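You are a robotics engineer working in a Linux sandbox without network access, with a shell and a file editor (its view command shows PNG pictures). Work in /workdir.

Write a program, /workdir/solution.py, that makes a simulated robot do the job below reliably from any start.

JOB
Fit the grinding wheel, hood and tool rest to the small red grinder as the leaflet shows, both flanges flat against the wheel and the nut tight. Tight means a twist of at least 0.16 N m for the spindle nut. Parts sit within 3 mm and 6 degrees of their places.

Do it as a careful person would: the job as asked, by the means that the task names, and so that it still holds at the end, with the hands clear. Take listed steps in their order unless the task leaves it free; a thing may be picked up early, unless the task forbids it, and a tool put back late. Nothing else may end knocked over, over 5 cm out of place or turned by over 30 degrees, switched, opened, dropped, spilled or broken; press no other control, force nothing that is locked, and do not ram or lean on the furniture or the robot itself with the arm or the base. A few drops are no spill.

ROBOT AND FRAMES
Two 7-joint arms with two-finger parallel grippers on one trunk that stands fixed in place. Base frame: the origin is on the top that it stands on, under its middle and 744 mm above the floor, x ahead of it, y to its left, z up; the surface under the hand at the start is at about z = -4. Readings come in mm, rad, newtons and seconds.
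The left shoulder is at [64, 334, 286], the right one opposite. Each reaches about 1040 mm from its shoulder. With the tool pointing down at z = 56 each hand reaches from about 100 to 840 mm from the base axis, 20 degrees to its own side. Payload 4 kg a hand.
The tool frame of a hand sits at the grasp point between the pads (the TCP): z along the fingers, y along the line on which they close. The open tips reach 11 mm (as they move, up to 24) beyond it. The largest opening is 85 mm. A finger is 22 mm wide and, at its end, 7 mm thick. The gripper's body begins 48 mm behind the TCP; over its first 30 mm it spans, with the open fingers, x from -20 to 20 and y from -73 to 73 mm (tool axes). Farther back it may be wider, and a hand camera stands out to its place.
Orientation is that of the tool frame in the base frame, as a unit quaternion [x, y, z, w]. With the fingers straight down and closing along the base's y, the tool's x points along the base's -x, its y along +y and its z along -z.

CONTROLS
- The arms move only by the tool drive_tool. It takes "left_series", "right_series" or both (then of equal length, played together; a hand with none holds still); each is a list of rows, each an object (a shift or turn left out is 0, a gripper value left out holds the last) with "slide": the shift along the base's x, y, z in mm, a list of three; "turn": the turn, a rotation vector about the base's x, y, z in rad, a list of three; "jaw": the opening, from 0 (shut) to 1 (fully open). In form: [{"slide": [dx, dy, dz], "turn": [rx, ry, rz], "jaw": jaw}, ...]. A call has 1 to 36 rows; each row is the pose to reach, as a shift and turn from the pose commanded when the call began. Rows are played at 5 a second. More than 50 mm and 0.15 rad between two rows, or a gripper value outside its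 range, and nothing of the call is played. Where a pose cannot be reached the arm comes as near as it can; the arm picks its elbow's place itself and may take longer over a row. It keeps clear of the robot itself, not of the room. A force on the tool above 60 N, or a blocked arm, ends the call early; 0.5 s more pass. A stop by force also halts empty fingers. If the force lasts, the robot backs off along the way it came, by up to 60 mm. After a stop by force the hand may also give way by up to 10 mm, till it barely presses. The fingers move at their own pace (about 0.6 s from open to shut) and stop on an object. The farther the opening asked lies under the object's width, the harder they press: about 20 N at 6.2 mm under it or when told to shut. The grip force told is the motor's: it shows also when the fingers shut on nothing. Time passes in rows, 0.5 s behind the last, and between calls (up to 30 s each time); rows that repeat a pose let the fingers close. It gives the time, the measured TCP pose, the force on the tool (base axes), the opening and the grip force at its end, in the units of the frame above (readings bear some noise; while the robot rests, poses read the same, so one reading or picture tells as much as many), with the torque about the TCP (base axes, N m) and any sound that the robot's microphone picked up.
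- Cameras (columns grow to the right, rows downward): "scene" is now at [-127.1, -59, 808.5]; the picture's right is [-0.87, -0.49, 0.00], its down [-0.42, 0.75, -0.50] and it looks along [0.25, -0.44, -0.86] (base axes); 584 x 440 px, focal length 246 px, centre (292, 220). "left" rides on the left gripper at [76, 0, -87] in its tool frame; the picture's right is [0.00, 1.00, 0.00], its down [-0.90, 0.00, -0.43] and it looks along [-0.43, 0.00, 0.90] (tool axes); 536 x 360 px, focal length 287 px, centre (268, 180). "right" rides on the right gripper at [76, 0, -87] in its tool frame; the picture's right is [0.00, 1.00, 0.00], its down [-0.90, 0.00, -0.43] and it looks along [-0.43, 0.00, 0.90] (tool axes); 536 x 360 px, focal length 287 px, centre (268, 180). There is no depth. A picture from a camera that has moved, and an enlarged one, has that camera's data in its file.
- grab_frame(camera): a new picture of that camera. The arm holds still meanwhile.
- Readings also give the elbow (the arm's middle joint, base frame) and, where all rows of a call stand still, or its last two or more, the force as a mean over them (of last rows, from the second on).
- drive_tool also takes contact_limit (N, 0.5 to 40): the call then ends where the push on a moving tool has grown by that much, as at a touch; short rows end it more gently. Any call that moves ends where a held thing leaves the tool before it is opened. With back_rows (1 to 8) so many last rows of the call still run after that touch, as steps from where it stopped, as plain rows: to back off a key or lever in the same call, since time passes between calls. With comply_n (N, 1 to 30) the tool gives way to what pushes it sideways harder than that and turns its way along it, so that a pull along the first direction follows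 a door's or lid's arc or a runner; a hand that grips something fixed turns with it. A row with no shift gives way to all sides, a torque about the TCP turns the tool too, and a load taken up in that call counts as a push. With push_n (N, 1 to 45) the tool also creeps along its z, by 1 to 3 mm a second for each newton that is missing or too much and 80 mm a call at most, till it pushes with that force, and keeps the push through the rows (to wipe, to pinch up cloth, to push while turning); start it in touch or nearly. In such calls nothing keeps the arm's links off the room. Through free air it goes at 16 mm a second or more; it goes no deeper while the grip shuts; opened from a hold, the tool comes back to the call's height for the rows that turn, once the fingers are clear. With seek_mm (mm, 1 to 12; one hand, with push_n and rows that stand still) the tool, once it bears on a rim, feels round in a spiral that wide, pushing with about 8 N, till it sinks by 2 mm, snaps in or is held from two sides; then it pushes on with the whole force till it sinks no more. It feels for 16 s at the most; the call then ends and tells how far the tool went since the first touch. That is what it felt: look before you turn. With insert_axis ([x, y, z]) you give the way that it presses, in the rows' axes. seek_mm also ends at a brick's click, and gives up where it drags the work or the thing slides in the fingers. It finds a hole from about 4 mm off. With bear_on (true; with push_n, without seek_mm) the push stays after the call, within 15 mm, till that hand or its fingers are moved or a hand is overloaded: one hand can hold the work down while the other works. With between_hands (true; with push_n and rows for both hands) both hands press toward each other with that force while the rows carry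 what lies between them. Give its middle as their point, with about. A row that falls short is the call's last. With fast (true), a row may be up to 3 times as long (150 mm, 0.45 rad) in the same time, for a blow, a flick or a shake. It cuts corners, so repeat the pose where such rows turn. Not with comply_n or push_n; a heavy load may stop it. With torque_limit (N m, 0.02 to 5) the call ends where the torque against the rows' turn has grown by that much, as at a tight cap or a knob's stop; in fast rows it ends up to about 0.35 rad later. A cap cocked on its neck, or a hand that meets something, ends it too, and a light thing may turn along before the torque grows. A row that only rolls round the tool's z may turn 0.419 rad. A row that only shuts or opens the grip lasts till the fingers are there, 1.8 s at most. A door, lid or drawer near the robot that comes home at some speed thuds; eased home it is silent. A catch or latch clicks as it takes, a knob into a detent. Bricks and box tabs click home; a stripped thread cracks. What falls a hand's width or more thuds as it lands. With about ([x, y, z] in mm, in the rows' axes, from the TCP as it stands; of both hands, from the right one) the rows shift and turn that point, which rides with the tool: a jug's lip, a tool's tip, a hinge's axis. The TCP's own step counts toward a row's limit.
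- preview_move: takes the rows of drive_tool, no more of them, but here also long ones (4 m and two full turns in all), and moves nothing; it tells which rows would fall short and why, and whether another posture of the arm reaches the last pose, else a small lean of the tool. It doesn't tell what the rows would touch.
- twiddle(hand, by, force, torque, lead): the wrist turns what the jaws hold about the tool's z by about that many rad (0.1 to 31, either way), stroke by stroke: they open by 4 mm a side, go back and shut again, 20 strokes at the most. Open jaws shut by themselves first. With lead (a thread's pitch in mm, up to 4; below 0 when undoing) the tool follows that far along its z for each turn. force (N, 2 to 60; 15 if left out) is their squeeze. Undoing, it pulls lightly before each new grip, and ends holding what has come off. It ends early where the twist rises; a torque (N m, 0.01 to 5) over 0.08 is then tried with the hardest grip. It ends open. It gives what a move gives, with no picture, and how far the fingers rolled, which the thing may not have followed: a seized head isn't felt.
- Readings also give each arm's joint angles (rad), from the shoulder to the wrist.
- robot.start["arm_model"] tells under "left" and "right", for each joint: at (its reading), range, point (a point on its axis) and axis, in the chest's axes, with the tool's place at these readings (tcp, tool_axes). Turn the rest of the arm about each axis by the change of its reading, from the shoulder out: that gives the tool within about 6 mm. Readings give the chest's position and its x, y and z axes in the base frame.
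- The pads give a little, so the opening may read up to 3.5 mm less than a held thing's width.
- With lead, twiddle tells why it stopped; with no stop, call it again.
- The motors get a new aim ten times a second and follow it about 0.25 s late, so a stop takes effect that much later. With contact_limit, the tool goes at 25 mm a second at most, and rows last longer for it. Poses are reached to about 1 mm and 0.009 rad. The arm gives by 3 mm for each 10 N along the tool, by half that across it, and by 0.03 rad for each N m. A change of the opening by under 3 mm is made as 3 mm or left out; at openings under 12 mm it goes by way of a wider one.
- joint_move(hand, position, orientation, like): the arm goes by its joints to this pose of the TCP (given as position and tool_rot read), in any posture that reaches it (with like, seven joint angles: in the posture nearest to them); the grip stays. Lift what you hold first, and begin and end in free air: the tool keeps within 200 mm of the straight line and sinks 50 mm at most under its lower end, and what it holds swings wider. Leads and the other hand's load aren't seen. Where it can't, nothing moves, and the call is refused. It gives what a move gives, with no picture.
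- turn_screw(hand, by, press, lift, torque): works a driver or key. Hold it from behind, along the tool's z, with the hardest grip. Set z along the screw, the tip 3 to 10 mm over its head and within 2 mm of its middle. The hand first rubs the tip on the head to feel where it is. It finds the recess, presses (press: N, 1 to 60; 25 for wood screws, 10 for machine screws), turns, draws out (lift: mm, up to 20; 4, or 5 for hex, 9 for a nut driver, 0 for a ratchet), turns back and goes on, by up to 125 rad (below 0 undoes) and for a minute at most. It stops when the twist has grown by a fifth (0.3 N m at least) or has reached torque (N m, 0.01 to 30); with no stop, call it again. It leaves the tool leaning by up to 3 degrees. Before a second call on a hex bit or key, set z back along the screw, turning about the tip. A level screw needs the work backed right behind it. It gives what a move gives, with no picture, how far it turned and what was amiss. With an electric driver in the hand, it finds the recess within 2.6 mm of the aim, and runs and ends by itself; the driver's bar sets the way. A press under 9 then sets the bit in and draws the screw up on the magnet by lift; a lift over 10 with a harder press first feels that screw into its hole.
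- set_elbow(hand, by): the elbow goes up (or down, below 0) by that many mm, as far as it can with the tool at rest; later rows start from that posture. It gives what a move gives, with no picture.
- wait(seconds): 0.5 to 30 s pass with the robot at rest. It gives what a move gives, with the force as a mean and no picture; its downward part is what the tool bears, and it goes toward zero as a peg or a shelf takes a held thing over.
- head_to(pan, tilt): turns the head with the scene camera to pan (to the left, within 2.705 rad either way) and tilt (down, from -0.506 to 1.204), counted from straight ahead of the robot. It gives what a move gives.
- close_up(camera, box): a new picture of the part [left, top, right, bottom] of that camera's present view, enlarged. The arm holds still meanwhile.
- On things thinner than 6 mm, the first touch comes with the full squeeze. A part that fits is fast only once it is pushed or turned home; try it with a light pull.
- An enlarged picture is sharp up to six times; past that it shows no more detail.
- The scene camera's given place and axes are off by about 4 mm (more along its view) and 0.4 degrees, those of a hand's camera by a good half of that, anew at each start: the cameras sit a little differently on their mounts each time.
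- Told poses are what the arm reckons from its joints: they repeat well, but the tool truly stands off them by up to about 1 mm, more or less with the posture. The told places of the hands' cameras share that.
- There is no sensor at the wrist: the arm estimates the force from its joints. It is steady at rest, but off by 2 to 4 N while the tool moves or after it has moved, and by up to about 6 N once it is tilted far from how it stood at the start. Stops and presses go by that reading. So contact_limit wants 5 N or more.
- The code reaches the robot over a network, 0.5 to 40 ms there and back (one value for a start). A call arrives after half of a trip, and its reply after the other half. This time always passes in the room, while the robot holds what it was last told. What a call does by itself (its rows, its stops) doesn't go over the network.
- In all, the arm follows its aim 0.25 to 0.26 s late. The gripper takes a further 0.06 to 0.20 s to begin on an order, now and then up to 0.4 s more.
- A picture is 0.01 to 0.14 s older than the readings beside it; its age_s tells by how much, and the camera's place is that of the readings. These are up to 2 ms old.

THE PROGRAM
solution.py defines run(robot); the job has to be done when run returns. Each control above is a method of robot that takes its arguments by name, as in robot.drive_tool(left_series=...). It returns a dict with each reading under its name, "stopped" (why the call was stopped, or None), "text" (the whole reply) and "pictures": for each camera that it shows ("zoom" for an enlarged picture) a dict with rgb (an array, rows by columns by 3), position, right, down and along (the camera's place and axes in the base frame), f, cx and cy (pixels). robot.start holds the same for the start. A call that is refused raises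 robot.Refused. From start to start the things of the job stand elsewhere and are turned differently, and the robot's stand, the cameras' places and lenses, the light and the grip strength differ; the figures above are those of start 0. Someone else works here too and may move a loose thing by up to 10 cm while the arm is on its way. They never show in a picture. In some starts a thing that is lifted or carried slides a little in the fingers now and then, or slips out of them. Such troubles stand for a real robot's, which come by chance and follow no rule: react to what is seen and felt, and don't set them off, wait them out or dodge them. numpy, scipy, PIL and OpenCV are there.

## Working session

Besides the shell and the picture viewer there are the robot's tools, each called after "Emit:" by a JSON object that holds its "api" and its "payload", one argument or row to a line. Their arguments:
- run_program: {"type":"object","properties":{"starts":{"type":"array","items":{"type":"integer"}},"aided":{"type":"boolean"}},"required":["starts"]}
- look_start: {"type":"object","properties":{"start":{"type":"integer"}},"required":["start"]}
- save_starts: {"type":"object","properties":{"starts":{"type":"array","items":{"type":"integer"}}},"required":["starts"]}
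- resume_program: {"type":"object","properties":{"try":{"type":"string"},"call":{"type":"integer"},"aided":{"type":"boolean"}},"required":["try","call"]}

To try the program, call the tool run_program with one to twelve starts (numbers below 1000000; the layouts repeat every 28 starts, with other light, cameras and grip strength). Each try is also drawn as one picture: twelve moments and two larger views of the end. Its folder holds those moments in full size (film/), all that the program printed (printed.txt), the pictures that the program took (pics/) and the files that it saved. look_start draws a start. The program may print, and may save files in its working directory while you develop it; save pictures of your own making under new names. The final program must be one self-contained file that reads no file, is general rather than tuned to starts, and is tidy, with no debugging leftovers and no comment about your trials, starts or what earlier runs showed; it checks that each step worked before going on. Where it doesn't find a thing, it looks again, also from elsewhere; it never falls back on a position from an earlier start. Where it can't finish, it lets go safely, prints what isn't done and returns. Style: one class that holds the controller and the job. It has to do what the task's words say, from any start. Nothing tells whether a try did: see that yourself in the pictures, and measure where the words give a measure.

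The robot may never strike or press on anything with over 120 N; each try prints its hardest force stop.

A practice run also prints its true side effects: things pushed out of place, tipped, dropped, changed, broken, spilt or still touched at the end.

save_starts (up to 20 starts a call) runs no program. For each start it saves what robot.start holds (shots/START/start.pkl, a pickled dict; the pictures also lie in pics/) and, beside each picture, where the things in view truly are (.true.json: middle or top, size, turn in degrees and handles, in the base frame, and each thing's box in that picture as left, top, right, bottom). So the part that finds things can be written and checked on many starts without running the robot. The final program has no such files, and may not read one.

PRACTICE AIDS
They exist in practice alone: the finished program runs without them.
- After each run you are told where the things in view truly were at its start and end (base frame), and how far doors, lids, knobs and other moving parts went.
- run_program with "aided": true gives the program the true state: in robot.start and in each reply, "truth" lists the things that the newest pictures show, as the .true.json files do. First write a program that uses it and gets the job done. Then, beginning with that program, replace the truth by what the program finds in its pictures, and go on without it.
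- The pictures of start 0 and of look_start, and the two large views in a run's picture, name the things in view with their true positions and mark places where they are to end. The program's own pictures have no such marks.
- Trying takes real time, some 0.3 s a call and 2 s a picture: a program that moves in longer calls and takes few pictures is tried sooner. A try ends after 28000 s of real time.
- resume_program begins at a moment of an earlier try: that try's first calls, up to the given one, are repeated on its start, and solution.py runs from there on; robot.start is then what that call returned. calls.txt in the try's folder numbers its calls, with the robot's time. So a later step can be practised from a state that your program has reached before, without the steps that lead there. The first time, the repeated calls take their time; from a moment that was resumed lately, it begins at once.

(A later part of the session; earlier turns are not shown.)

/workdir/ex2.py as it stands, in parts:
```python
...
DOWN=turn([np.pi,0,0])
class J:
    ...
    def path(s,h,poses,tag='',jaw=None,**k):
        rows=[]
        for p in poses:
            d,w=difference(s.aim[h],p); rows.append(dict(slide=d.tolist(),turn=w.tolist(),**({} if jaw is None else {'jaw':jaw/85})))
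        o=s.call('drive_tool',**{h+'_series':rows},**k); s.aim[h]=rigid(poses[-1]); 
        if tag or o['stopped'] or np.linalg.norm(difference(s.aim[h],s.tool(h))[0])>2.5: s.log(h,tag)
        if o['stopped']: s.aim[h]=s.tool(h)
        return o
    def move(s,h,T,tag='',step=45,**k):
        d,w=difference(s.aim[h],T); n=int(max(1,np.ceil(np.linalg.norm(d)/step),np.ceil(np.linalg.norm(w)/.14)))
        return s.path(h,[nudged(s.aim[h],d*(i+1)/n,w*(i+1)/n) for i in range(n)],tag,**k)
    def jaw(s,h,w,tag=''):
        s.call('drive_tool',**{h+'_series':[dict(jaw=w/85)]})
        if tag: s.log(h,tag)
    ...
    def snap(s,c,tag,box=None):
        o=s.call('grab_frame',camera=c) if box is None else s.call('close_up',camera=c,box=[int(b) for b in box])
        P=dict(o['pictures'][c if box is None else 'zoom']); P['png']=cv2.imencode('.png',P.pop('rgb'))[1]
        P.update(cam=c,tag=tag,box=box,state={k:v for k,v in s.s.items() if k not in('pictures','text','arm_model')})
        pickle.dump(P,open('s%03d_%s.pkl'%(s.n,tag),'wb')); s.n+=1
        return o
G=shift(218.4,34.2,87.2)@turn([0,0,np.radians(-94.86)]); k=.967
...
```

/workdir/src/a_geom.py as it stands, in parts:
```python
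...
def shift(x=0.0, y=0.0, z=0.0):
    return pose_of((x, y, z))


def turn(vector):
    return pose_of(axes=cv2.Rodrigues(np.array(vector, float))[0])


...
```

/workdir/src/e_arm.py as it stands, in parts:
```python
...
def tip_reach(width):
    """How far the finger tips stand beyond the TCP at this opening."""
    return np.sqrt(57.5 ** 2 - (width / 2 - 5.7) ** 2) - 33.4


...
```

```bash
cd /workdir && cat src/d_vision.py src/e_arm.py ex2.py ex1.py
```

```text
# ---------------------------------------------------------------- pictures

def view_of(picture, mount=np.eye(4), screens=()):
    """A picture with its camera's pose. Screens are (model, pose) pairs that hide things in it."""
    axes = np.column_stack([picture["right"], picture["down"], picture["along"]])
    camera = pose_of(picture["position"], Rotation.from_matrix(axes).as_matrix())
    rgb = np.asarray(picture["rgb"], np.float32)
    return {"camera": camera @ mount, "f": picture["f"], "centre": np.array([picture["cx"], picture["cy"]]),
            "rgb": rgb, "tone": np.log(cv2.GaussianBlur(rgb, (0, 0), 0.6) + 0.5 * rgb.mean() + 1),
            "screens": list(screens)}


def to_pixels(view, local):
    return view["centre"] + view["f"] * local[..., :2] / np.maximum(local[..., 2:], 1.0)


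def project(view, points):
    return to_pixels(view, carry(inverse(view["camera"]), points))


def on_level(view, pixels, z):
    """Where the rays through pixels meet the level plane at z."""
    flat = (np.asarray(pixels, float) - view["centre"]) / view["f"]
    rays = np.concatenate([flat, np.ones_like(flat[..., :1])], -1) @ view["camera"][:3, :3].T
    eye = view["camera"][:3, 3]
    return eye + rays * (z - eye[2]) / np.minimum(rays[..., 2:], -1e-3)


def in_sight(view, points, skip=None):
    pixels = project(view, points)
    seen = ((pixels > 2) & (pixels < np.array(view["rgb"].shape[1::-1]) - 2)).all(-1)
    for model, pose in view["screens"]:
        if model is not skip:
            back = inverse(pose)
            seen[seen] = ~hidden(model, carry(back, points[seen]), carry(back, view["camera"][:3, 3]))
    return seen


def seen_edges(view, model, pose):
    points, tangents = outline(model, carry(inverse(pose), view["camera"][:3, 3]))
    seen = in_sight(view, carry(pose, points), skip=model)
    return points[seen], tangents[seen]


def sample(image, pixels):
    """Bilinear samples at a two-dimensional array of pixel places."""
    grid = np.asarray(pixels, np.float32) - 0.5
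    return cv2.remap(image, grid[..., 0], grid[..., 1], cv2.INTER_LINEAR, borderMode=cv2.BORDER_REPLICATE)


def probe(view, model, pose, reach):
    """The picture's edges that lie within reach of each seen edge point, across it."""
    points, tangents = seen_edges(view, model, pose)
    if len(points) < 3:
        return None
    local = inverse(view["camera"]) @ pose
    pixels = to_pixels(view, carry(local, points))
    along = unit(to_pixels(view, carry(local, points + 0.1 * tangents)) - pixels)
    normals = np.stack([-along[:, 1], along[:, 0]], 1)
    zoom = view["f"] / np.median(carry(local, points)[:, 2])
    half = int(np.clip(reach * zoom, 2, 60)) + 3
    steps = np.arange(-half, half + 1.0)
    across = pixels[:, None] + steps[:, None] * normals[:, None]
    strips = [np.mean([sample(view["tone"], across + (k + j) * along[:, None]) for j in (-0.5, 0.5)], 0)
              for k in (-2, 0, 2)]
    slopes = np.array([strip[:, 2:] - strip[:, :-2] for strip in strips])
    mean = slopes.mean(0)
    strength = np.sqrt(np.maximum((mean ** 2).sum(-1) - 1.5 * slopes.var(0).sum(-1), 0))
    before, middle, after = strength[:, :-2], strength[:, 1:-1], strength[:, 2:]
    peak = (middle > before) & (middle >= after)
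    offsets = steps[2:-2] + peak * 0.5 * (before - after) / np.minimum(before - 2 * middle + after, -1e-9)
    halo = cv2.dilate(middle.astype(np.float32), np.ones((1, 7), np.uint8))
    weights = peak * middle ** 2 / (middle ** 2 + 0.07 ** 2) * (middle > 0.3 * halo)
    return {"points": points, "pixels": pixels, "normals": normals,
            "offsets": offsets, "weights": weights, "zoom": zoom}


def fit(scene, spread, blurs):
    """Adjusts parameters till the edges of scene(parameters), a list of (view, model, pose), lie on
    the pictures' edges. The parameters start at 0 and are expected within about their spread; blurs
    are the distances over which edges attract, stage by stage. Returns the parameters and, for each
    entry of the scene, the numbers of edge points that are confirmed and that are in sight."""
    spread = np.asarray(spread, float)
    values = np.zeros(len(spread))

    def misses(trial):
        return [((project(view, carry(pose, found["points"])) - found["pixels"]) * found["normals"]).sum(1)
                for (view, _, pose), found in zip(scene(trial), probes) if found]

    for blur in blurs:
        probes = [probe(view, model, pose, 3 * blur) for view, model, pose in scene(values)]
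        live = [found for found in probes if found]
        if not live:
            break
        rates = [np.stack(columns, 1) / 1e-3
                 for columns in zip(*(misses(values + 1e-3 * step) for step in np.diag(spread)))]
        change = np.zeros(len(spread))
        for _ in range(8):
            matrix, pull = np.eye(len(spread)), -values / spread
            for found, rate in zip(live, rates):
                sigma = max(0.7, blur * found["zoom"])
                odds = found["weights"] * np.exp(-0.5 * ((found["offsets"] - (rate @ change)[:, None]) / sigma) ** 2)
                total = odds.sum(1) + 1e-9
                weight = total / (total + 0.15) / sigma ** 2
                matrix += rate.T @ (rate * weight[:, None])
                pull += rate.T @ (weight * (odds * found["offsets"]).sum(1) / total)
            change = np.linalg.solve(matrix, pull)
        values = values + change * spread
    return values, np.array([support(*entry) for entry in scene(values)])


def support(view, model, pose):
    """The numbers of edge points that the picture confirms, and that are in sight."""
    found = probe(view, model, pose, 0.5)
    if not found:
        return 0.0, 0
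    near = np.abs(found["offsets"]) < max(1.0, 0.25 * found["zoom"])
    return (found["weights"] * near).max(1).sum(), len(near)


def share(counts):
    confirmed, in_view = np.reshape(counts, (-1, 2)).sum(0)
    return confirmed / (in_view + 5)


# ---------------------------------------------------------------- the arms

UPPER_ARM, FOREARM, HAND = 420.8, 314.3, 309.6
ROLL_SIGN = {"right": np.array([1, 1, -1, 1, -1, 1, -1]), "left": np.array([-1, 1, 1, 1, 1, 1, 1])}
SWIVELS = np.linspace(-1.2, 1.2, 17)


def tip_reach(width):
    """How far the finger tips stand beyond the TCP at this opening."""
    return np.sqrt(57.5 ** 2 - (width / 2 - 5.7) ** 2) - 33.4


def roll_bend_roll(axes):
    return np.stack([np.arctan2(axes[..., 1, 2], axes[..., 0, 2]), np.arccos(axes[..., 2, 2].clip(-1, 1)),
                     np.arctan2(axes[..., 2, 1], -axes[..., 2, 0])], -1)


def solve_arm(hand, shoulder, tools):
    """Joint angles and elbows by tool pose and swivel of the elbow, and the wrists by tool pose."""
    wrists = tools[:, :3, 3] - HAND * tools[:, :3, 2]
    span = np.linalg.norm(wrists - shoulder, axis=1).clip(110, UPPER_ARM + FOREARM - 0.01)[:, None, None]
    out = unit(wrists - shoulder)[:, None]
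    side = unit(np.cross(Z, out))
    along = (UPPER_ARM ** 2 - FOREARM ** 2 + span ** 2) / (2 * span)
    bow = np.cos(SWIVELS)[:, None] * np.cross(out, side) + np.sin(SWIVELS)[:, None] * side
    elbows = shoulder + along * out + np.sqrt(UPPER_ARM ** 2 - along ** 2) * bow
    upper, fore = unit(elbows - shoulder), unit(wrists[:, None] - elbows)
    hinge = unit(np.cross(upper, fore))
    wrist_axes = np.stack([np.cross(hinge, fore), hinge, fore], -2) @ (tools[:, None, :3, :3] * [-1, -1, 1])
    joints = np.concatenate([roll_bend_roll(np.stack([np.cross(hinge, upper), hinge, upper], -1)),
                             np.arccos((upper * fore).sum(-1, keepdims=True).clip(-1, 1)),
                             roll_bend_roll(wrist_axes)], -1)
    return joints * ROLL_SIGN[hand], elbows, wrists


import pickle
np.set_printoptions(suppress=True,precision=2,linewidth=160)
DOWN=turn([np.pi,0,0])
class J:
    def __init__(s,r):
        s.r=r; s.s=r.start; s.aim={h:s.tool(h) for h in HANDS}; s.n=0
        s.sh={'right':np.array([60,-330,286.]),'left':np.array([60,330,286.])}; s.F=np.eye(4)
    def tool(s,h): return pose_of(s.s[h+'_position'],Rotation.from_quat(s.s[h+'_tool_rot']).as_matrix())
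    def call(s,name,**k):
        o=getattr(s.r,name)(**k)
        if 'left_position' in o: s.s=o
        return o
    def log(s,h,tag):
        o=s.s; d,w=difference(s.aim[h],s.tool(h)); R=s.F[:3,:3].T
        extra={k:v for k,v in o.items() if not k.startswith(('left','right','chest','head','stopped')) and k not in('text','pictures','truth','time_s','stopped')}
        print(tag,o['time_s'],'at',carry(inverse(s.F),s.tool(h)[:3,3]).round(1),'e',(R@d).round(1),(R@w*1000).round(),'F',(R@o[h+'_contact_force']).round(1),'T',R@o[h+'_torque'],'w',o[h+'_gripper_width'],o[h+'_finger_force'],(o['stopped'] or '')[:110],extra or '')
    def path(s,h,poses,tag='',jaw=None,**k):
        rows=[]
        for p in poses:
            d,w=difference(s.aim[h],p); rows.append(dict(slide=d.tolist(),turn=w.tolist(),**({} if jaw is None else {'jaw':jaw/85})))
        o=s.call('drive_tool',**{h+'_series':rows},**k); s.aim[h]=rigid(poses[-1]); 
        if tag or o['stopped'] or np.linalg.norm(difference(s.aim[h],s.tool(h))[0])>2.5: s.log(h,tag)
        if o['stopped']: s.aim[h]=s.tool(h)
        return o
    def move(s,h,T,tag='',step=45,**k):
        d,w=difference(s.aim[h],T); n=int(max(1,np.ceil(np.linalg.norm(d)/step),np.ceil(np.linalg.norm(w)/.14)))
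        return s.path(h,[nudged(s.aim[h],d*(i+1)/n,w*(i+1)/n) for i in range(n)],tag,**k)
    def jaw(s,h,w,tag=''):
        s.call('drive_tool',**{h+'_series':[dict(jaw=w/85)]})
        if tag: s.log(h,tag)
    def jm(s,h,T):
        q=solve_arm(h,s.sh[h],T[None])[0][0,8]
        o=s.call('joint_move',hand=h,position=T[:3,3].tolist(),orientation=Rotation.from_matrix(T[:3,:3]).as_quat().tolist(),like=q.tolist()); s.aim[h]=T
        print('jm',q,o[h+'_joint angles'])
    def snap(s,c,tag,box=None):
        o=s.call('grab_frame',camera=c) if box is None else s.call('close_up',camera=c,box=[int(b) for b in box])
        P=dict(o['pictures'][c if box is None else 'zoom']); P['png']=cv2.imencode('.png',P.pop('rgb'))[1]
        P.update(cam=c,tag=tag,box=box,state={k:v for k,v in s.s.items() if k not in('pictures','text','arm_model')})
        pickle.dump(P,open('s%03d_%s.pkl'%(s.n,tag),'wb')); s.n+=1
        return o
G=shift(218.4,34.2,87.2)@turn([0,0,np.radians(-94.86)]); k=.967
at=lambda p: shift(*p)@turn([0,0,np.radians(-109.7)])
def run(robot):
    j=J(robot); h='right'; j.F=G
    def enter(g,x0,x1,name):
        for y,z in [(0,.8),(0,-.5),(0,2),(1.5,.8),(-1.5,.8)]:
            j.move(h,G@shift(x0+6,y,z)@g); j.move(h,G@shift(x0-4,y,z)@g,name+' try',step=1.5)
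            if np.linalg.norm(difference(j.aim[h],j.tool(h))[0])<2.2: break
        j.move(h,G@shift(x1-3,y,z)@g,name+' home',step=3)
    g=shift(5)@DOWN@shift(z=3-tip_reach(19))
    enter(g,62.4+7.6,31.3*k,'bush'); j.jaw(h,29); j.move(h,nudged(j.aim[h],[0,0,80]))
    g=shift(z=40)@DOWN@turn([0,0,-np.pi/2])@shift(z=-tip_reach(15)+12); T=at([199,-390,61])@turn([-.3,0,0])@g
    j.move(h,nudged(T,[0,0,130]),jaw=40); j.move(h,nudged(T,[0,0,50])); j.move(h,T,contact_limit=8)
    j.jaw(h,0); j.move(h,nudged(T,[0,0,30]),step=10); j.move(h,nudged(T,[0,0,110]))
    j.move(h,G@shift(95,0,80)@g);j.move(h,G@shift(80)@g); j.snap(h,'wheel',[50,40,486,340])
    enter(g,39.1*k+7.7,31.5*k,'wheel')
    j.jaw(h,26); j.move(h,nudged(j.aim[h],[0,0,80]))
    def pick(name,p,dia,off,over,roll):
        g=shift(off)@DOWN@shift(z=over-tip_reach(dia)); T=at(p)@turn([roll,0,0])@g
        j.move(h,nudged(T,[0,0,130]),jaw=dia+10); j.move(h,nudged(T,[0,0,40])); j.snap(h,name); j.snap(h,name,[148,100,388,260]); j.move(h,T,name+' down',contact_limit=8)
        j.jaw(h,0,'grip'); j.move(h,nudged(T,[0,0,20]),step=10); j.move(h,nudged(T,[0,0,130]))
        j.move(h,G@shift(95,0,40)@g);j.move(h,G@shift(80)@g); j.snap(h,name,[148,160,388,320])
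        return g
    g=pick('fl2',[231.8,-298.9,23.5],46.4,9,9,-.3)
    enter(g,62.4+2.4,42*k,'fl2'); j.snap(h,'fl2',[148,160,388,320])
    j.jaw(h,56); j.move(h,nudged(j.aim[h],G[:3,0]*4)); j.move(h,nudged(j.aim[h],[0,0,80]))
    g=pick('nut',[217.1,-340.2,17.3],32.5,3,8,-.35)
    j.move(h,G@shift(62.4+6.3-4,0,.5)@g,'nut on',step=1.5); j.snap(h,'nut',[148,160,388,320])
    for i in range(1,5):
        j.move(h,G@shift(62.4+6.3-4,0,.5)@turn([-.14*i,0,0])@g,'turn')
    j.snap(h,'nut',[148,160,388,320]); j.snap(h,'end')
```

```bash
cd /workdir && cat dev.py fitfing.py fitgr.py fitrk.py fithd.py show.py tab.py; ls runs; ls runs/012*
```

```text
import glob,pickle,cv2,numpy as np
from mont import mont
from scipy.spatial.transform import Rotation as Rot
np.set_printoptions(suppress=True,precision=2,linewidth=160)
def load(pat):
    out=[]
    for f in sorted(glob.glob(pat)):
        P=pickle.load(open(f,'rb')); P['rgb']=cv2.imdecode(P.pop('png'),1); P['file']=f
        c=P['cam']
        if c!='scene':
            P['tp']=np.array(P['state'][c+'_position']); P['tR']=Rot.from_quat(P['state'][c+'_tool_rot']).as_matrix(); P['w']=P['state'][c+'_gripper_width']
        out.append(P)
    return out
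def bgr(P,g=1.0): return np.ascontiguousarray((255*(P['rgb'][:,:,::-1]/255.)**g).astype(np.uint8))
def _ray(P,uv):
    d=P['along']+((uv[0]-P['cx'])*P['right']+(uv[1]-P['cy'])*P['down'])/P['f']; return d/np.linalg.norm(d)
def tri(*obs):
    A=np.zeros((3,3)); b=np.zeros(3)
    for P,uv in obs:
        d=_ray(P,uv); M=np.eye(3)-np.outer(d,d); A+=M; b+=M@P['position']
    return np.linalg.solve(A,b)
def onplane(P,uv,X,n):
    d=_ray(P,uv); n=np.array(n,float); return P['position']+d*((np.array(X)-P['position'])@n)/(d@n)
def loadpic(f):
    import json
    P={k:np.array(v) if isinstance(v,list) else v for k,v in json.load(open(f+'.json')).items()}
    P['rgb']=cv2.imread(f+'.png')[:,:,::-1].copy(); return P
import os
for _f in sorted(glob.glob('/workdir/src/[a-e]_*.py')): exec(compile(open(_f).read(),_f,'exec'))
def overlay(view,items,k=1.5,g=.8):
    im=cv2.resize(bgr(view,g),None,fx=k,fy=k,interpolation=cv2.INTER_CUBIC)
    for model,pose in items:
        f=probe(view,model,pose,.5)
        if not f: continue
        ok=(f['weights']*(np.abs(f['offsets'])<max(1,.25*f['zoom']))).max(1)
        for p,o in zip(f['pixels'],ok):
            cv2.circle(im,tuple(((p*k-.5)*16).astype(int)),18,(0,255,0) if o>.4 else (255,0,255),-1,cv2.LINE_AA,4)
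    return im
import inspect,re
from scipy.spatial import cKDTree
def _same(view,model,pose,pts):
    allp=outline(dict(model,solid=[]),carry(inverse(pose),view['camera'][:3,3]))[0]
    d,i=cKDTree(allp).query(pts)
    return np.where((d<.02)[:,None],allp[i],pts)
_s=open('/workdir/src/d_vision.py').read(); _s=_s[_s.index('def fit('):_s.index('def support(')]
_s=_s.replace('def fit(','def fitd(').replace('carry(pose, found["points"])','carry(pose,_same(view,_,pose,found["points"]))')
exec(_s)
from dev import *
def tip(w): return 24.1-57.5*(1-np.sqrt(1-((w/2-5.7)/57.5)**2))
def fingers(w,d):
    t=tip(w); b=t-37.5+d[5]; out=[]
    for s in (-1,1):
        i=w/2+d[0]; m=w/2+1.3+d[1]; o=w/2+6.6+d[2]; sp=d[4]
        for y in (i,m,o): out+=line((11,s*(y),b+1),(11,s*(y+sp),t-3),2)
        out+=line((-11,s*i,b+12),(-11,s*(i+sp),t-3),2)+line((-8,s*(i+sp),t),(8,s*(i+sp),t),2)+line((-10,s*i,b),(10,s*i,b),2)
        out+=line((11,s*m,b),(11,s*o,b),1)+line((11,s*m,t-3.2+d[3]),(11,s*o,t-3.2+d[3]),1)
        lo,hi=sorted((s*(i+.3),s*o))
        out+=block((-11,lo,b),(11,hi,t-5))
    return model_of(out)
def mount(v): return shift(*v[:3])@shift(z=110)@turn(v[3:6])@shift(z=-110)
if __name__=='__main__':
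  L=load('runs/007_start8/s*fing.pkl')
  for idx in [(0,1),(12,13),(2,3),(4,5),(0,1,2,3,4,5,6,7,8,9)]:
    V=[view_of(L[i]) for i in idx]
    x0=np.array([-.7,-1,3,0,0,0])
    def scene(x): return [(dict(v,camera=v['camera']@mount(x[:6]+x0)),fingers(L[i]['w'],x[6:]),pose_of(L[i]['tp'],L[i]['tR'])) for v,i in zip(V,idx)]
    x,c=fitd(scene,[3,3,4,.005,.005,.005]+[.3,.3,.3,1,.3,.3],[2,1.5,1,.5,.3,.15,.1,.1])
    print(idx,x[:3]+x0[:3],x[3:6]*1000,x[6:],share(c))
  mont([overlay(v,[(m,p)]) for v,m,p in [scene(x)[k] for k in (0,1,4,8)]],'tmp/m.png',2)
from dev import *
from fitfing import mount,fingers
D=dict(r=6.2,xt=48.3,xe=64.5,rp=4.9,xp=68,rs=9.5,xn=-12.4,rn=19,xc=-26.5,rc=22,sx=32,ry=82.5,fy=-86,rz=-38,fz=-38,so=11.5,si=8,sh=6.4,sd=2,pz=-98,px=60,px0=-212,py=95,py0=-95,rm=50,b1=-63,b2=-170,xk=-42,rk=47,xm=-48,xm0=-190)
def grinder(d):
    d=type('d',(),d); st=2
    p=cone(0,d.r,d.xt,d.r,st)+ring(d.xt,d.r,1.5)+drum(d.xt,d.r,d.xe,d.r)+cone(d.xe,d.rp,d.xp,d.rp,1)+ring(d.xp,d.rp,1)+disc(d.xn,0,d.rs,st)
    p+=cone(d.xc,d.rc,d.xn,d.rn,st)+ring(d.xn,d.rn,3)+ring(d.xc,d.rc,3)+cone(d.xk,d.rk,d.xc,d.rc,4)+cone(d.xm0,d.rm,d.xm,d.rm,6)+drum(d.xm,d.rm,d.xk,d.rk)+drum(-208,35,d.xm0,d.rm)
    p+=block((-172,-39,-98),(-62,39,-30))+block((-28,-8,22),(-12,8,35))
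    for y,z in((d.ry,d.rz),(d.fy,d.fz)):
        p+=box((d.sx-d.so,y-d.so,d.pz),(d.sx+d.so,y+d.so,z),3)+square(d.sx,y,z,d.si,2)
    p+=loop([(d.px,d.py,d.pz),(d.px0,d.py,d.pz),(d.px0,d.py0,d.pz),(d.px,d.py0,d.pz)],8)
    return model_of(p)
def hand(w):
    return model_of([b for s in(-1,1) for b in block((-13,min(s*(w/2-2),s*(w/2+16)),-30),(13,max(s*(w/2-2),s*(w/2+16)),13))+block((-21,min(s*(w/2),s*90),-70),(21,max(s*w/2,s*90),-20))])
if __name__=='__main__':
    L=load('runs/007_start8/s*_g.pkl')
    V=[view_of(P,screens=[(hand(P['w']),pose_of(P['tp'],P['tR']))]) for P in L]
    m0=np.array([-.7,1,5.6,-.008,.0034,-.0055]); G0=shift(220,34.8,89)@turn([0,0,np.radians(-95.7)])@sized(.967)
    K=list(D)
    def scene(x):
        M=grinder({k:D[k]+v for k,v in zip(K,x[10:])}); G=nudged(G0,x[6:9],[0,0,x[9]])
        return [(dict(v,camera=nudged(v['camera'],x[10+len(K)+3*g:][:3])@mount(x[:6]+m0)),M,G) for v,g in zip(V,[0,0,1,1]+[2]*4+[3]*4+[4]*4+[5]*4)]
    x,c=fitd(scene,[.1,.1,.1,.003,.003,.003,3,3,3,.02]+[.5]*len(K)+[.3]*18,[3,2,1.5,1,.7,.5,.3,.2,.1,.1])
    print(x[:3]+m0[:3],(x[3:6]+m0[3:])*1000,x[6:9]+G0[:3,3],np.degrees(x[9])-95.7,{k:round(float(D[k]+v),2) for k,v in zip(K,x[10:])},x[-18:].reshape(-1,3),c[:,0]/c[:,1])
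    S=scene(x); mont([overlay(v,[(m,p)]) for v,m,p in [S[k] for k in (0,3,9,11)]],'tmp/m.png',2)
from dev import *
from fitfing import mount
from fitgr import hand
from base import CAMP,CAMR
m0=np.array([-.67,.54,5.45,.001,.0048,-.007])
def V6(n):
    P=loadpic(glob.glob('runs/006_start8/pics/%03d_*.png'%n)[0][:-4]); v=view_of(P)
    return view_of(P,mount(m0),[(hand(85),v['camera']@inverse(pose_of(CAMP,CAMR)))])
def dimfit(V,build,D,T0,sp,groups,blurs=[2,1.5,1,.7,.5,.3,.2,.1,.1],ds=.4):
    K=list(D); ng=max(groups)
    def scene(x):
        M=model_of(build(type('d',(),{k:D[k]+v for k,v in zip(K,x[6:])}))); T=T0@shift(*x[:3])@turn(x[3:6])
        off=np.r_[0,0,0,x[6+len(K):]].reshape(-1,3)
        return [(dict(v,camera=nudged(v['camera'],off[g])),M,T) for v,g in zip(V,groups)]
    n=6+len(K)+3*ng
    x0,c=fit(lambda x:scene(np.r_[x,np.zeros(n-6)]),sp,blurs[:4]); x0=np.r_[x0,np.zeros(n-6)]
    x,c=fitd(lambda x:scene(x+x0),sp+[ds]*len(K)+[.3]*3*ng,blurs[3:]); x+=x0
    T=scene(x)[0][2]
    print(T[:3,3],np.degrees(heading(T)).round(1),np.degrees(x[3:5]),{k:round(float(D[k]+v),2) for k,v in zip(K,x[6:])},x[6+len(K):],c[:,0]/(c[:,1]+1))
    return [overlay(v,[(m,p)],1.1) for v,m,p in scene(x)]
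if __name__=='__main__':
    at=lambda p,yaw=-110: shift(*p)@turn([0,0,np.radians(yaw)])@sized(.967)
    sp=[2,2,2,1e-6,.03,.03]; ims=[]
    def pocket(d):
        return square_rect(d.px,d.py,d.pz)+square_rect(d.px,d.py,d.pb)+block((-d.px,-d.py,d.pb),(d.px,d.py,d.pz))
    def square_rect(a,b,z): return loop([(a,b,z),(-a,b,z),(-a,-b,z),(a,-b,z)],2)
    ims+=dimfit([V6(8),V6(17)],lambda d:disc(-d.h,d.h,d.r,1.2)+ring(-d.h,d.b,1.2)+ring(d.h,d.b,1.2)+pocket(d),dict(h=6.7,r=11.3,b=6.8,px=11.3,py=14,pz=-5.5,pb=-12),at([278,-172,12]),sp,[0,1])
    ims+=dimfit([V6(10),V6(19)],lambda d:disc(-d.c,d.c,d.r,1.2)+ring(-d.h,d.b,1.2)+ring(d.h,d.b,1.2)+ring(-d.h,d.e,1.2)+ring(d.h,d.e,1.2)+drum(-d.h,d.e,d.h,d.e)+pocket(d),dict(h=7.6,c=6.9,e=9,r=9.7,b=7,px=12.3,py=12.3,pz=-5,pb=-10.3),at([248,-253,10]),sp,[0,1])
    ims+=dimfit([V6(9),V6(18),V6(8)],lambda d:disc(-d.t,0,d.r,1.5)+disc(-d.h,-d.t,d.e,1.5)+ring(0,d.b,1.2)+[(k,r+[d.o,0,0,0,0,0] if k=='edge' else np.c_[r[:,:3],r[:,3]+r[:,0]*d.o]) for k,r in pocket(d)],dict(t=6,h=10,e=12,r=23.8,b=7,o=-5,px=9.5,py=24,pz=-14,pb=-24.5),at([264,-210,24])@shift(5),sp,[0,1,0])
    ims+=dimfit([V6(12),V6(11)],lambda d:cone(-d.c,d.r,d.c,d.r,1.2)+ring(-d.h,d.b,1.2)+ring(-d.h,d.e,1.2)+ring(d.c,d.r,1.2)+pocket(d),dict(h=6.5,c=5.5,e=16,r=16.8,b=6.5,px=11,py=18,pz=-9,pb=-17),at([217,-340,17]),sp,[0,0])
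    mont(ims,'tmp/m.png',3)
from fitrk import *
from fitfing import fingers
import fitrk
fd=[.03,.29,.04,-.25,0,.03]
V=[view_of(loadpic('runs/006_start8/pics/%03d_left'%n)) for n in (23,28,33)]
st=pickle.load(open('shots/8/start.pkl','rb')); CT=inverse(pose_of(st['left_position'],Rot.from_quat(st['left_tool_rot']).as_matrix()))@view_of(st['pictures']['left'])['camera']
x,c=fit(lambda x:[(dict(v,camera=CT@mount(x)),fingers(85.2,fd),np.eye(4)) for v in V],[3,3,4,.005,.005,.005],[3,2,1.5,1,.5,.3,.2,.1])
print(x[:3],x[3:]*1000,share(c)); fitrk.m0[:]=x
def hood(d):
    a0,a1=d.a0/70,d.a1/70; st=3
    p=ring(-d.h,d.R,st,(a0,a1))+ring(d.h2,d.R,st,(a0,a1))+ring(-d.h,d.ri,st,(a0,a1))
    for a in (a0,a1):
        u=np.array([0,np.cos(a),np.sin(a)]); p+=line(u*d.R-X*d.h,u*d.R+X*d.h2,st)+line(u*d.R-X*d.h,u*d.ri-X*d.h,st)
    p+=box((-d.p,d.y-d.p,-32),(d.p,d.y+d.p,d.t),2)
    A=np.linspace(a0,a1,17)
    for b0,b1 in zip(A,A[1:]):
        m=(b0+b1)/2; u=np.array([0,np.cos(m),np.sin(m)])
        for ri,x1 in ((d.R-3,d.h2),(d.ri+.3,-d.h+2)):
            p+=[('solid',np.array([[*u,d.R-.25],[*-u,-ri],[-1,0,0,d.h],[1,0,0,x1],[0,np.sin(b0-.002),-np.cos(b0-.002),0] if b0>a0 else [0,np.sin(b0),-np.cos(b0),0],[0,-np.sin(b1),np.cos(b1),0]]))]
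    return p
T=shift(256,396,61)@turn([0,0,np.radians(-131)])@turn([np.radians(2.5),0,0])@sized(.967)@shift(0,-23.3,-8.7)
ims=dimfit([V6(25),V6(30),V6(35),V6(34)],hood,dict(a0=0,a1=152,h=16,h2=16,R=73,ri=52,p=6,y=82.5,t=18),T,[2,2,2,.03,.03,.03],[0,1,2,2],blurs=[3,2,1.5,2.5,2,1.5,1,.7,.5,.3,.2,.1,.1],ds=1.5)
def rest(d):
    return box((-d.a,-d.b,-d.t),(d.a,d.b,0),2)+box((-d.a,-d.b,0),(d.a,-d.b+d.l,d.lh),2)+box((-d.p,d.o-d.p,-d.L),(d.p,d.o+d.p,-d.t),2)
T=shift(282,304,30+23)@turn([0,0,np.radians(147)])@sized(.967)
ims+=dimfit([V6(24),V6(29),V6(34),V6(35)],rest,dict(a=24,b=16.2,t=8,l=3,lh=5,p=6,o=0,L=54),T,[2,2,2,.003,.003,.03],[0,1,2,2],blurs=[3,2,1.5,1.5,1,.7,.5,.3,.2,.1,.1],ds=1)
mont([ims[i] for i in (1,2,3,4,5,6)],'tmp/m.png',3)
import sys
from dev import *
L=load(f'runs/{int(sys.argv[1]):03d}_*/s*.pkl'); idx=eval(sys.argv[2]) if len(sys.argv)>2 else range(len(L))
mont([cv2.resize(bgr(L[i],.8),(536,360) if L[i]['cam']!='scene' else (478,360),interpolation=cv2.INTER_AREA) for i in idx],'tmp/m.png',3,1)
import json,glob,pickle,sys
for s in map(int,sys.argv[1:]):
    T={}
    for c in ['scene','left','right']:
        for t in json.load(open(f'shots/{s}/pics/000_{c}.true.json'))['things']:
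            T[(t['name'],tuple(t['centre']))]=t
    st=pickle.load(open(f'shots/{s}/start.pkl','rb'))
    print('==',s,st['left_position'],st['right_position'],st['head pan, tilt'])
    for (n,c),t in sorted(T.items()):
        if 'clutch' in n or 'knurled' in n: continue
        print('  ',n,[int(x) for x in c],[int(x) for x in t['size']],t['yaw'],t['tilt'],{k:v for k,v in t.items() if k not in('name','centre','size','yaw','tilt','box','foot_top_z')} or '')
004_start8
005_start8
006_start8
007_start8
008_start8
009_start8
010_start8
011_start8
012_start8
calls.txt
film
film.png
pics
printed.txt
s000_wheel.pkl
s001_fl2.pkl
s002_fl2.pkl
s003_fl2.pkl
s004_fl2.pkl
s005_nut.pkl
s006_nut.pkl
s007_nut.pkl
s008_nut.pkl
s009_nut.pkl
s010_end.pkl
solution.py
```

```bash
cd /workdir && cat runs/012_start8/printed.txt | tail -30; tail -22 runs/012_start8/calls.txt | cut -c1-200; python show.py 12 "[0,4,7,8,9,10]"
```

```text
bush try 68.1 at [70.6 -0.  22.6] e [-0.4 -0.   0.8] [ 7.  2. -3.] F [-0.4  0.1  0.7] T [ 0.07  0.31 -0.04] w 18.4 35.8  
bush home 71.2 at [35.4  0.3 22. ] e [3.1 0.3 0.2] [ 6. -5. -1.] F [ 5.  -0.4  4.5] T [0.18 0.15 0.16] w 18.4 35.6  
wheel try 89.5 at [41.3 -0.2 53.1] e [-0.2 -0.2  0.2] [-6.  6.  3.] F [ 0.6 -0.3 -5.4] T [0.12 0.15 0.2 ] w 15.6 35.6  
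wheel home 91.0 at [29.6  0.1 53.4] e [2.1 0.1 0.5] [-8. -2.  1.] F [ 5.4 -2.  -1.7] T [ 0.26  0.13 -0.09] w 15.6 36.1  
fl2 down 100.2 at [339.8  43.2 -51.4] e [-0.6  0.4  0.5] [2. 1. 2.] F [ 0.4 -2.5  2.6] T [0.49 0.19 0.11] w 56.4 0.0  
grip 105.8 at [340.1  45.6 -51. ] e [-0.3  2.8  0.9] [ 9. -3.  4.] F [-0.2  1.2  3.1] T [0.57 0.06 0.14] w 48.0 35.7  
fl2 try 113.5 at [69.   0.5 13.8] e [-0.8  0.5  0.6] [4. 2. 4.] F [1.1 1.1 2.1] T [-0.09  0.31  0.13] w 46.0 36.0  
fl2 home 115.7 at [50.2  0.7 14.2] e [3.6 0.7 1. ] [3. 0. 1.] F [10.6 -0.9  4.8] T [0.21 0.45 0.16] w 46.0 35.8  
nut down 124.1 at [377.1  34.5 -55.1] e [-0.3 -0.2  0.6] [ 4.  2. -0.] F [-0.9 -2.2  0.2] T [0.49 0.08 0.16] w 42.8 0.0  
grip 129.6 at [377.6  36.7 -54.6] e [0.3 2.1 1.1] [ 7. -1. -4.] F [-0.4  1.   1.4] T [ 0.71 -0.01  0.11] w 34.8 36.2  
nut on 138.8 at [73.2 -0.5 15.9] e [ 5.5 -0.5  0.3] [ -1. -13.  -4.] F [12.2 -1.7  3. ] T [0.29 0.17 0.06] w 32.0 35.6  
turn 139.8 at [73.1  1.1 15.9] e [ 5.4 -1.   0.4] [ 1. -9. -1.] F [13.2 -3.   2.1] T [0.28 0.06 0.25] w 32.0 36.0  
turn 140.5 at [73.2  2.6 14.9] e [ 5.5 -1.6 -0.1] [  4. -10.   1.] F [13.1 -3.6  1.5] T [ 0.46 -0.01  0.25] w 32.0 36.1  
turn 141.4 at [73.2  4.7 13.8] e [ 5.5 -1.5 -0.5] [ -3. -11.   2.] F [13.7 -4.5  2.7] T [ 0.6  -0.01  0.19] w 32.0 35.8  
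turn 142.3 at [73.3  6.2 13.1] e [ 5.6 -1.8 -0.2] [ -3. -11.   2.] F [14.7 -3.6  2. ] T [ 0.36 -0.02  0.33] w 32.0 35.4  
71 117.0 s drive_tool
72 117.8 s drive_tool
73 118.7 s drive_tool
74 121.0 s drive_tool
75 121.9 s drive_tool
76 121.9 s grab_frame
77 122.0 s close_up
78 124.1 s drive_tool
79 129.6 s drive_tool
80 130.6 s drive_tool
81 131.8 s drive_tool
82 134.6 s drive_tool
83 136.1 s drive_tool
84 136.1 s close_up
85 138.8 s drive_tool
86 138.9 s close_up
87 139.8 s drive_tool
88 140.5 s drive_tool
89 141.4 s drive_tool
90 142.3 s drive_tool
91 142.3 s close_up
92 142.4 s grab_frame
```

View /workdir/tmp/m.png

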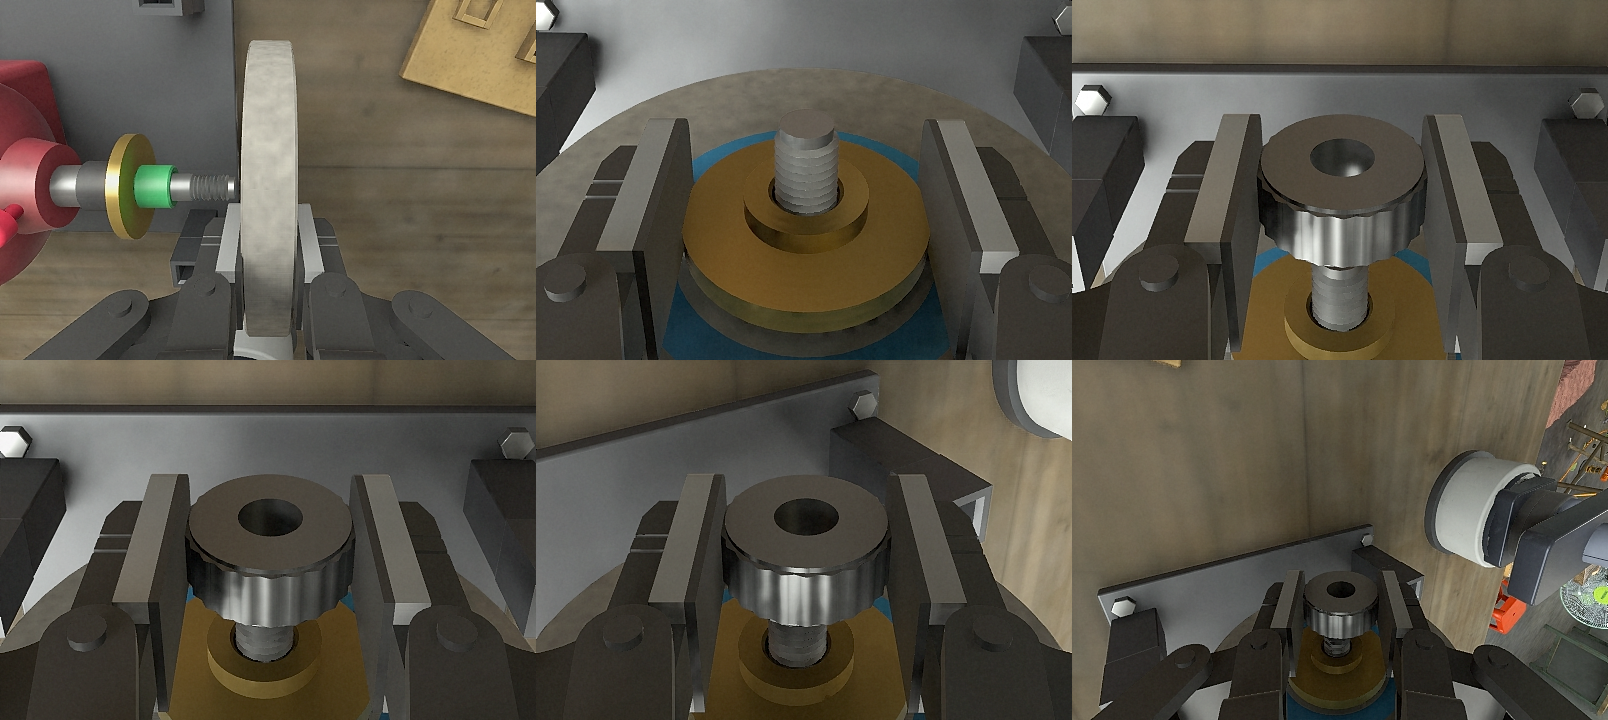

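```bash
cd /workdir && cat > ex1.py <<'E'
def run(robot):
    j=J(robot); h='right'; G2=G@shift(-.5,.5,.6); j.F=G2
    g=shift(3)@DOWN@shift(z=8-tip_reach(32.5))
    j.aim[h]=G@shift(80)@g
    g=shift(z=1.9)@g
    x=62.4+6.3
    j.move(h,G2@shift(80)@turn([.5,0,0])@g,'pre')
    j.move(h,G2@shift(x-4)@turn([.5,0,0])@g,'nut on',step=1.5); j.snap(h,'nut',[148,160,388,320])
    for s in range(8):
        o=j.path(h,[G2@shift(x-4)@turn([.5-.125*i,0,0])@g for i in range(1,9)],'turn')
        if s==0: print(o['text'])
        j.jaw(h,42,'open')
        j.path(h,[G2@shift(x)@turn([-.5+.125*i,0,0])@g for i in range(1,9)],'back')
        if s in(0,1,3,7): j.snap(h,'nut',[148,160,388,320])
        j.jaw(h,0,'shut')
    j.move(h,G2@shift(x+4)@turn([.5,0,0])@g,'pull')
    j.snap(h,'end')
E
cat src/a_geom.py src/e_arm.py ex2.py ex1.py > solution.py
```

```text
(no output)
```

Emit:
{"api": "resume_program", "payload": {
  "try": "012_start8",
  "call": 84,
  "aided": true
}}

```text
start 8: the program ran to its end; ended at 198 s after 41 calls; force stops 0; side effects: wf nut is still touched; picture: runs/013_start8/film.png
truly, at the start (base frame, mm): spacer collar middle [278.0, -172.0, 12.0], turned -20.0 degrees; wheel flange middle [264.0, -210.0, 24.0], turned 160.0 degrees; reducing bush middle [248.0, -253.0, 10.0], turned -20.0 degrees; grinding wheel middle [199.0, -390.0, 61.0], turned -20.0 degrees; wheel flange middle [231.0, -301.0, 24.0], turned -20.0 degrees; tool rest middle [282.0, 304.0, 30.0], turned 147.0 degrees; wheel hood middle [256.0, 396.0, 61.0], turned -131.0 degrees; spindle nut middle [217.0, -340.0, 17.0], turned -20.0 degrees; leaflet middle [520.0, 21.0, 121.0], turned -87.0 degrees; wheel rack middle [237.0, -285.0, 7.0], turned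 -110.0 degrees; peg holder middle [267.0, 317.0, 8.0], turned -131.0 degrees
truly, at the end (base frame, mm): spacer collar middle [219.0, 28.0, 88.0], turned -5.0 degrees; grinding wheel middle [216.0, 4.0, 87.0], turned -5.0 degrees; wheel flange middle [215.0, -10.0, 88.0], turned -5.0 degrees; tool rest middle [282.0, 304.0, 30.0], turned 147.0 degrees; wheel hood middle [256.0, 396.0, 61.0], turned -131.0 degrees; spindle nut middle [214.0, -26.0, 88.0], turned -5.0 degrees; wheel rack middle [235.0, -285.0, 7.0], turned -110.0 degrees; leaflet middle [520.0, 21.0, 121.0], turned -87.0 degrees; peg holder middle [267.0, 317.0, 8.0], turned -131.0 degrees; burnt clutch shoe middle [368.0, 531.0, 1.0], turned -88.0 degrees; relined clutch shoe middle [224.0, 542.0, 1.0], turned -99.0 degrees; burnt clutch shoe middle [375.0, 606.0, 1.0], turned -95.0 degrees
.  -0.1  0.5] [6. 1. 3.] F [-1.4 -0.8  1.3] T [0.08 0.41 0.13] w 32.8 35.7  
turn 164.3 at [70.7  8.3 15.2] e [3.  0.1 0.3] [-2. -2.  2.] F [ 4.6 -2.7  3.2] T [0.54 0.1  0.33] w 32.8 36.0  
open 165.6 at [70.7  8.2 15.1] e [3.  0.  0.2] [-2. -2.  2.] F [-1.  -2.8  1.6] T [0.57 0.21 0.18] w 41.6 0.1  
back 167.8 at [71.8 -8.  15.7] e [0.1 0.2 0.8] [ 2.  4. -3.] F [-0.1  0.2  1.4] T [0.   0.21 0.  ] w 41.6 0.0  
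shut 168.9 at [71.8 -8.3 15.5] e [ 0.1 -0.1  0.6] [ 2.  4. -3.] F [ 0.3 -0.6  1.2] T [0.01 0.27 0.02] w 32.4 36.0  
turn 171.1 at [71.2  8.1 15.2] e [ 3.5 -0.   0.3] [ 4. -7.  5.] F [10.1 -1.4  3.4] T [ 0.41 -0.02  0.32] w 32.4 35.9  
open 172.6 at [71.2  8.1 15.1] e [ 3.5 -0.   0.2] [ 4. -7.  5.] F [ 0.2 -1.5  1.4] T [0.41 0.06 0.14] w 42.4 0.1  
back 174.8 at [71.9 -8.  15.1] e [0.2 0.2 0.2] [ 8. -1.  3.] F [ 0.8 -0.7  2.6] T [-0.14  0.41  0.1 ] w 42.4 0.1  
shut 176.3 at [71.7 -8.  15.1] e [-0.   0.2  0.2] [ 8. -1.  3.] F [ 1.  -0.8  2.5] T [-0.19  0.45  0.11] w 32.0 35.7  
turn 178.6 at [71.3  8.  15.1] e [ 3.6 -0.1  0.2] [ 1. -4.  4.] F [ 8.4 -1.3  4. ] T [ 0.46 -0.13  0.32] w 32.0 35.8  
open 180.0 at [71.3  8.  15.1] e [ 3.6 -0.1  0.2] [-0. -3.  5.] F [-0.6 -1.9  2.4] T [ 0.54 -0.01  0.28] w 42.4 0.0  
back 182.1 at [71.8 -8.  15.1] e [0.1 0.2 0.2] [7. 4. 2.] F [ 0.8 -0.6  2.8] T [-0.19  0.39  0.06] w 42.4 0.1  
shut 183.6 at [71.7 -8.2 15.1] e [ 0.  -0.   0.2] [6. 7. 2.] F [ 0.6 -1.9  3.1] T [-0.14  0.41  0.07] w 32.4 35.7  
turn 185.7 at [71.   7.6 15. ] e [ 3.3 -0.6  0.1] [ 3. -3.  4.] F [ 9.3 -3.7  3.5] T [ 0.62 -0.04  0.35] w 32.4 35.8  
open 187.1 at [71.   7.6 15. ] e [ 3.3 -0.6  0.1] [ 3. -3.  4.] F [ 0.2 -3.4  1.9] T [0.65 0.1  0.18] w 42.4 0.2  
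back 189.2 at [71.7 -7.3 15.1] e [0.  0.9 0.2] [6. 4. 1.] F [-0.9  0.2  1.3] T [-0.08  0.21 -0.07] w 42.4 0.0  
shut 190.3 at [71.4 -8.1 15. ] e [-0.3  0.   0.1] [6. 4. 1.] F [-0.8 -1.1  1.7] T [-0.03  0.17 -0.22] w 32.8 36.0  
turn 192.5 at [70.9  7.9 15. ] e [ 3.2 -0.3  0.1] [-3. -0.  5.] F [ 8.3 -3.9  2.9] T [0.41 0.09 0.45] w 32.4 35.7  
open 193.8 at [70.9  7.9 15. ] e [ 3.2 -0.3  0.1] [-3. -0.  5.] F [ 1.  -2.5  2. ] T [0.48 0.18 0.3 ] w 42.4 0.0  
back 195.9 at [71.3 -7.5 15.7] e [-0.4  0.6  0.8] [ 5.  1. -3.] F [ 0.3 -0.4  0.1] T [0.14 0.38 0.18] w 42.4 0.1  
shut 197.6 at [71.1 -8.  14.9] e [-0.6  0.1 -0. ] [ 5. -2. -3.] F [ 0.3 -0.5  0.3] T [0.09 0.44 0.11] w 32.8 36.0  
pull 198.4 at [71.3 -8.  14.8] e [-4.4  0.1 -0.1] [5. 8. 2.] F [-5.5  1.3  0.1] T [0.03 0.55 0.09] w 32.8 35.5
```

```bash
cd /workdir && head -40 runs/013_start8/printed.txt | cut -c1-260; python show.py 13
```

```text
pre 137.4 at [81.9 -8.  16. ] e [-1.1  0.1  1.1] [8. 2. 4.] F [ 0.9  0.1 -1. ] T [0.   0.23 0.18] w 32.0 35.7  
nut on 140.2 at [67.6 -8.2 15.9] e [-0.1 -0.1  1. ] [6. 1. 3.] F [ 1.  -1.6 -0.3] T [0.03 0.38 0.24] w 32.0 35.4  
turn 142.3 at [66.5  8.6 16.2] e [-1.2  0.5  1.3] [4. 7. 1.] F [-2.5 -1.4 -0.5] T [0.36 0.13 0.16] w 32.4 36.2  
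time_s: 142.3
left_position: [361.7, 403.6, 398.0]
left_tool_rot: [0.001, 1.0, 0.001, 0.002]
left_contact_force: [0.0, -0.1, -1.2]
left_torque: [0.23, -0.27, 0.02]
left_gripper_width: 85.2
left_finger_force: 0.1
left_joint angles: [1.377, -0.278, 1.281, 1.607, 0.269, 1.611, 3.049]
left_elbow: [49.1, 440.0, 692.0]
right_position: [221.9, -32.3, 104.0]
right_tool_rot: [-0.657, 0.713, 0.183, -0.164]
right_contact_force: [-1.2, 2.6, -0.5]
right_torque: [0.1, -0.37, 0.16]
right_gripper_width: 32.4
right_finger_force: 36.2
right_joint angles: [1.225, 0.689, 0.717, 1.946, -0.766, 1.241, -1.712]
right_elbow: [158.0, -77.0, 608.0]
right joints allow a turn about the tool's z of: [1.745, -6.283]
chest position: [0.0, 0.2, 285.8]
chest axes: [[1.0, 0.0, 0.0], [0.0, 1.0, 0.0], [0.0, 0.0, 1.0]]
head pan, tilt: [0.103, 1.082]
open 144.2 at [67.4  8.8 14.9] e [-0.3  0.6 -0. ] [ 5.  7. -2.] F [-0.  -0.8  1.7] T [0.41 0.15 0.22] w 42.4 0.0  
back 146.4 at [71.5 -7.6 15.7] e [-0.2  0.5  0.8] [5. 5. 1.] F [-0.5 -0.3  2. ] T [-0.11  0.2   0.  ] w 42.4 0.2  
shut 148.1 at [71.7 -8.  15.1] e [-0.   0.2  0.2] [ 4. -2.  2.] F [0.3 1.  1.2] T [-0.2   0.2  -0.07] w 32.4 35.7  
turn 150.2 at [71.3  8.  15.2] e [ 3.6 -0.1  0.3] [-0. -4.  2.] F [ 9.2 -3.   2.5] T [ 0.46 -0.06  0.27] w 32.0 35.9  
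open 151.6 at [71.3  8.1 15.1] e [ 3.6 -0.   0.2] [-0. -4.  2.] F [-0.5 -2.4  1.5] T [0.5 0.1 0.1] w 42.4 0.0  
back 153.7 at [71.7 -7.9 14.9] e [-0.   0.3 -0. ] [0. 3. 5.] F [-1.2 -1.1  0.6] T [ 0.12  0.22 -0.06] w 42.4 0.1  
shut 154.9 at [71.8 -8.2 15.1] e [ 0.1 -0.   0.2] [5. 4. 7.] F [-0.7 -1.6  0.9] T [ 0.3   0.3  -0.07] w 32.4 36.0  
turn 157.0 at [71.2  8.  14.8] e [ 3.5 -0.1 -0.1] [ 3. -6.  5.] F [ 9.5 -3.4  3.7] T [ 0.42 -0.06  0.46] w 32.4 35.8  
open 158.3 at [71.2  8.  14.8] e [ 3.5 -0.1 -0.1] [ 3. -6.  5.] F [-0.2 -2.4  2.5] T [0.45 0.01 0.23] w 42.4 0.0  
back 160.5 at [71.2 -7.8 15.6] e [-0.5  0.3  0.7] [4. 4. 1.] F [0.8 0.5 0.3] T [-0.02  0.34  0.12] w 42.4 0.1  
shut 162.1 at [70.7 -8.3 15.4] e [-1.  -0.1  0.5] [6. 1. 3.] F [-1.4 -0.8  1.3] T [0.08 0.41 0.13] w 32.8 35.7  
turn 164.3 at [70.7  8.3 15.2] e [3.  0.1 0.3] [-2. -2.  2.] F [ 4.6 -2.7  3.2] T [0.54 0.1  0.33] w 32.8 36.0  
open 165.6 at [70.7  8.2 15.1] e [3.  0.  0.2] [-2. -2.  2.] F [-1.  -2.8  1.6] T [0.57 0.21 0.18] w 41.6 0.1  
back 167.8 at [71.8 -8.  15.7] e [0.1 0.2 0.8] [ 2.  4. -3.] F [-0.1  0.2  1.4] T [0.   0.21 0.  ] w 41.6 0.0  
shut 168.9 at [71.8 -8.3 15.5] e [ 0.1 -0.1  0.6] [ 2.  4. -3.] F [ 0.3 -0.6  1.2] T [0.01 0.27 0.02] w 32.4 36.0  
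turn 171.1 at [71.2  8.1 15.2] e [ 3.5 -0.   0.3] [ 4. -7.  5.] F [10.1 -1.4  3.4] T [ 0.41 -0.02  0.32] w 32.4 35.9  
```

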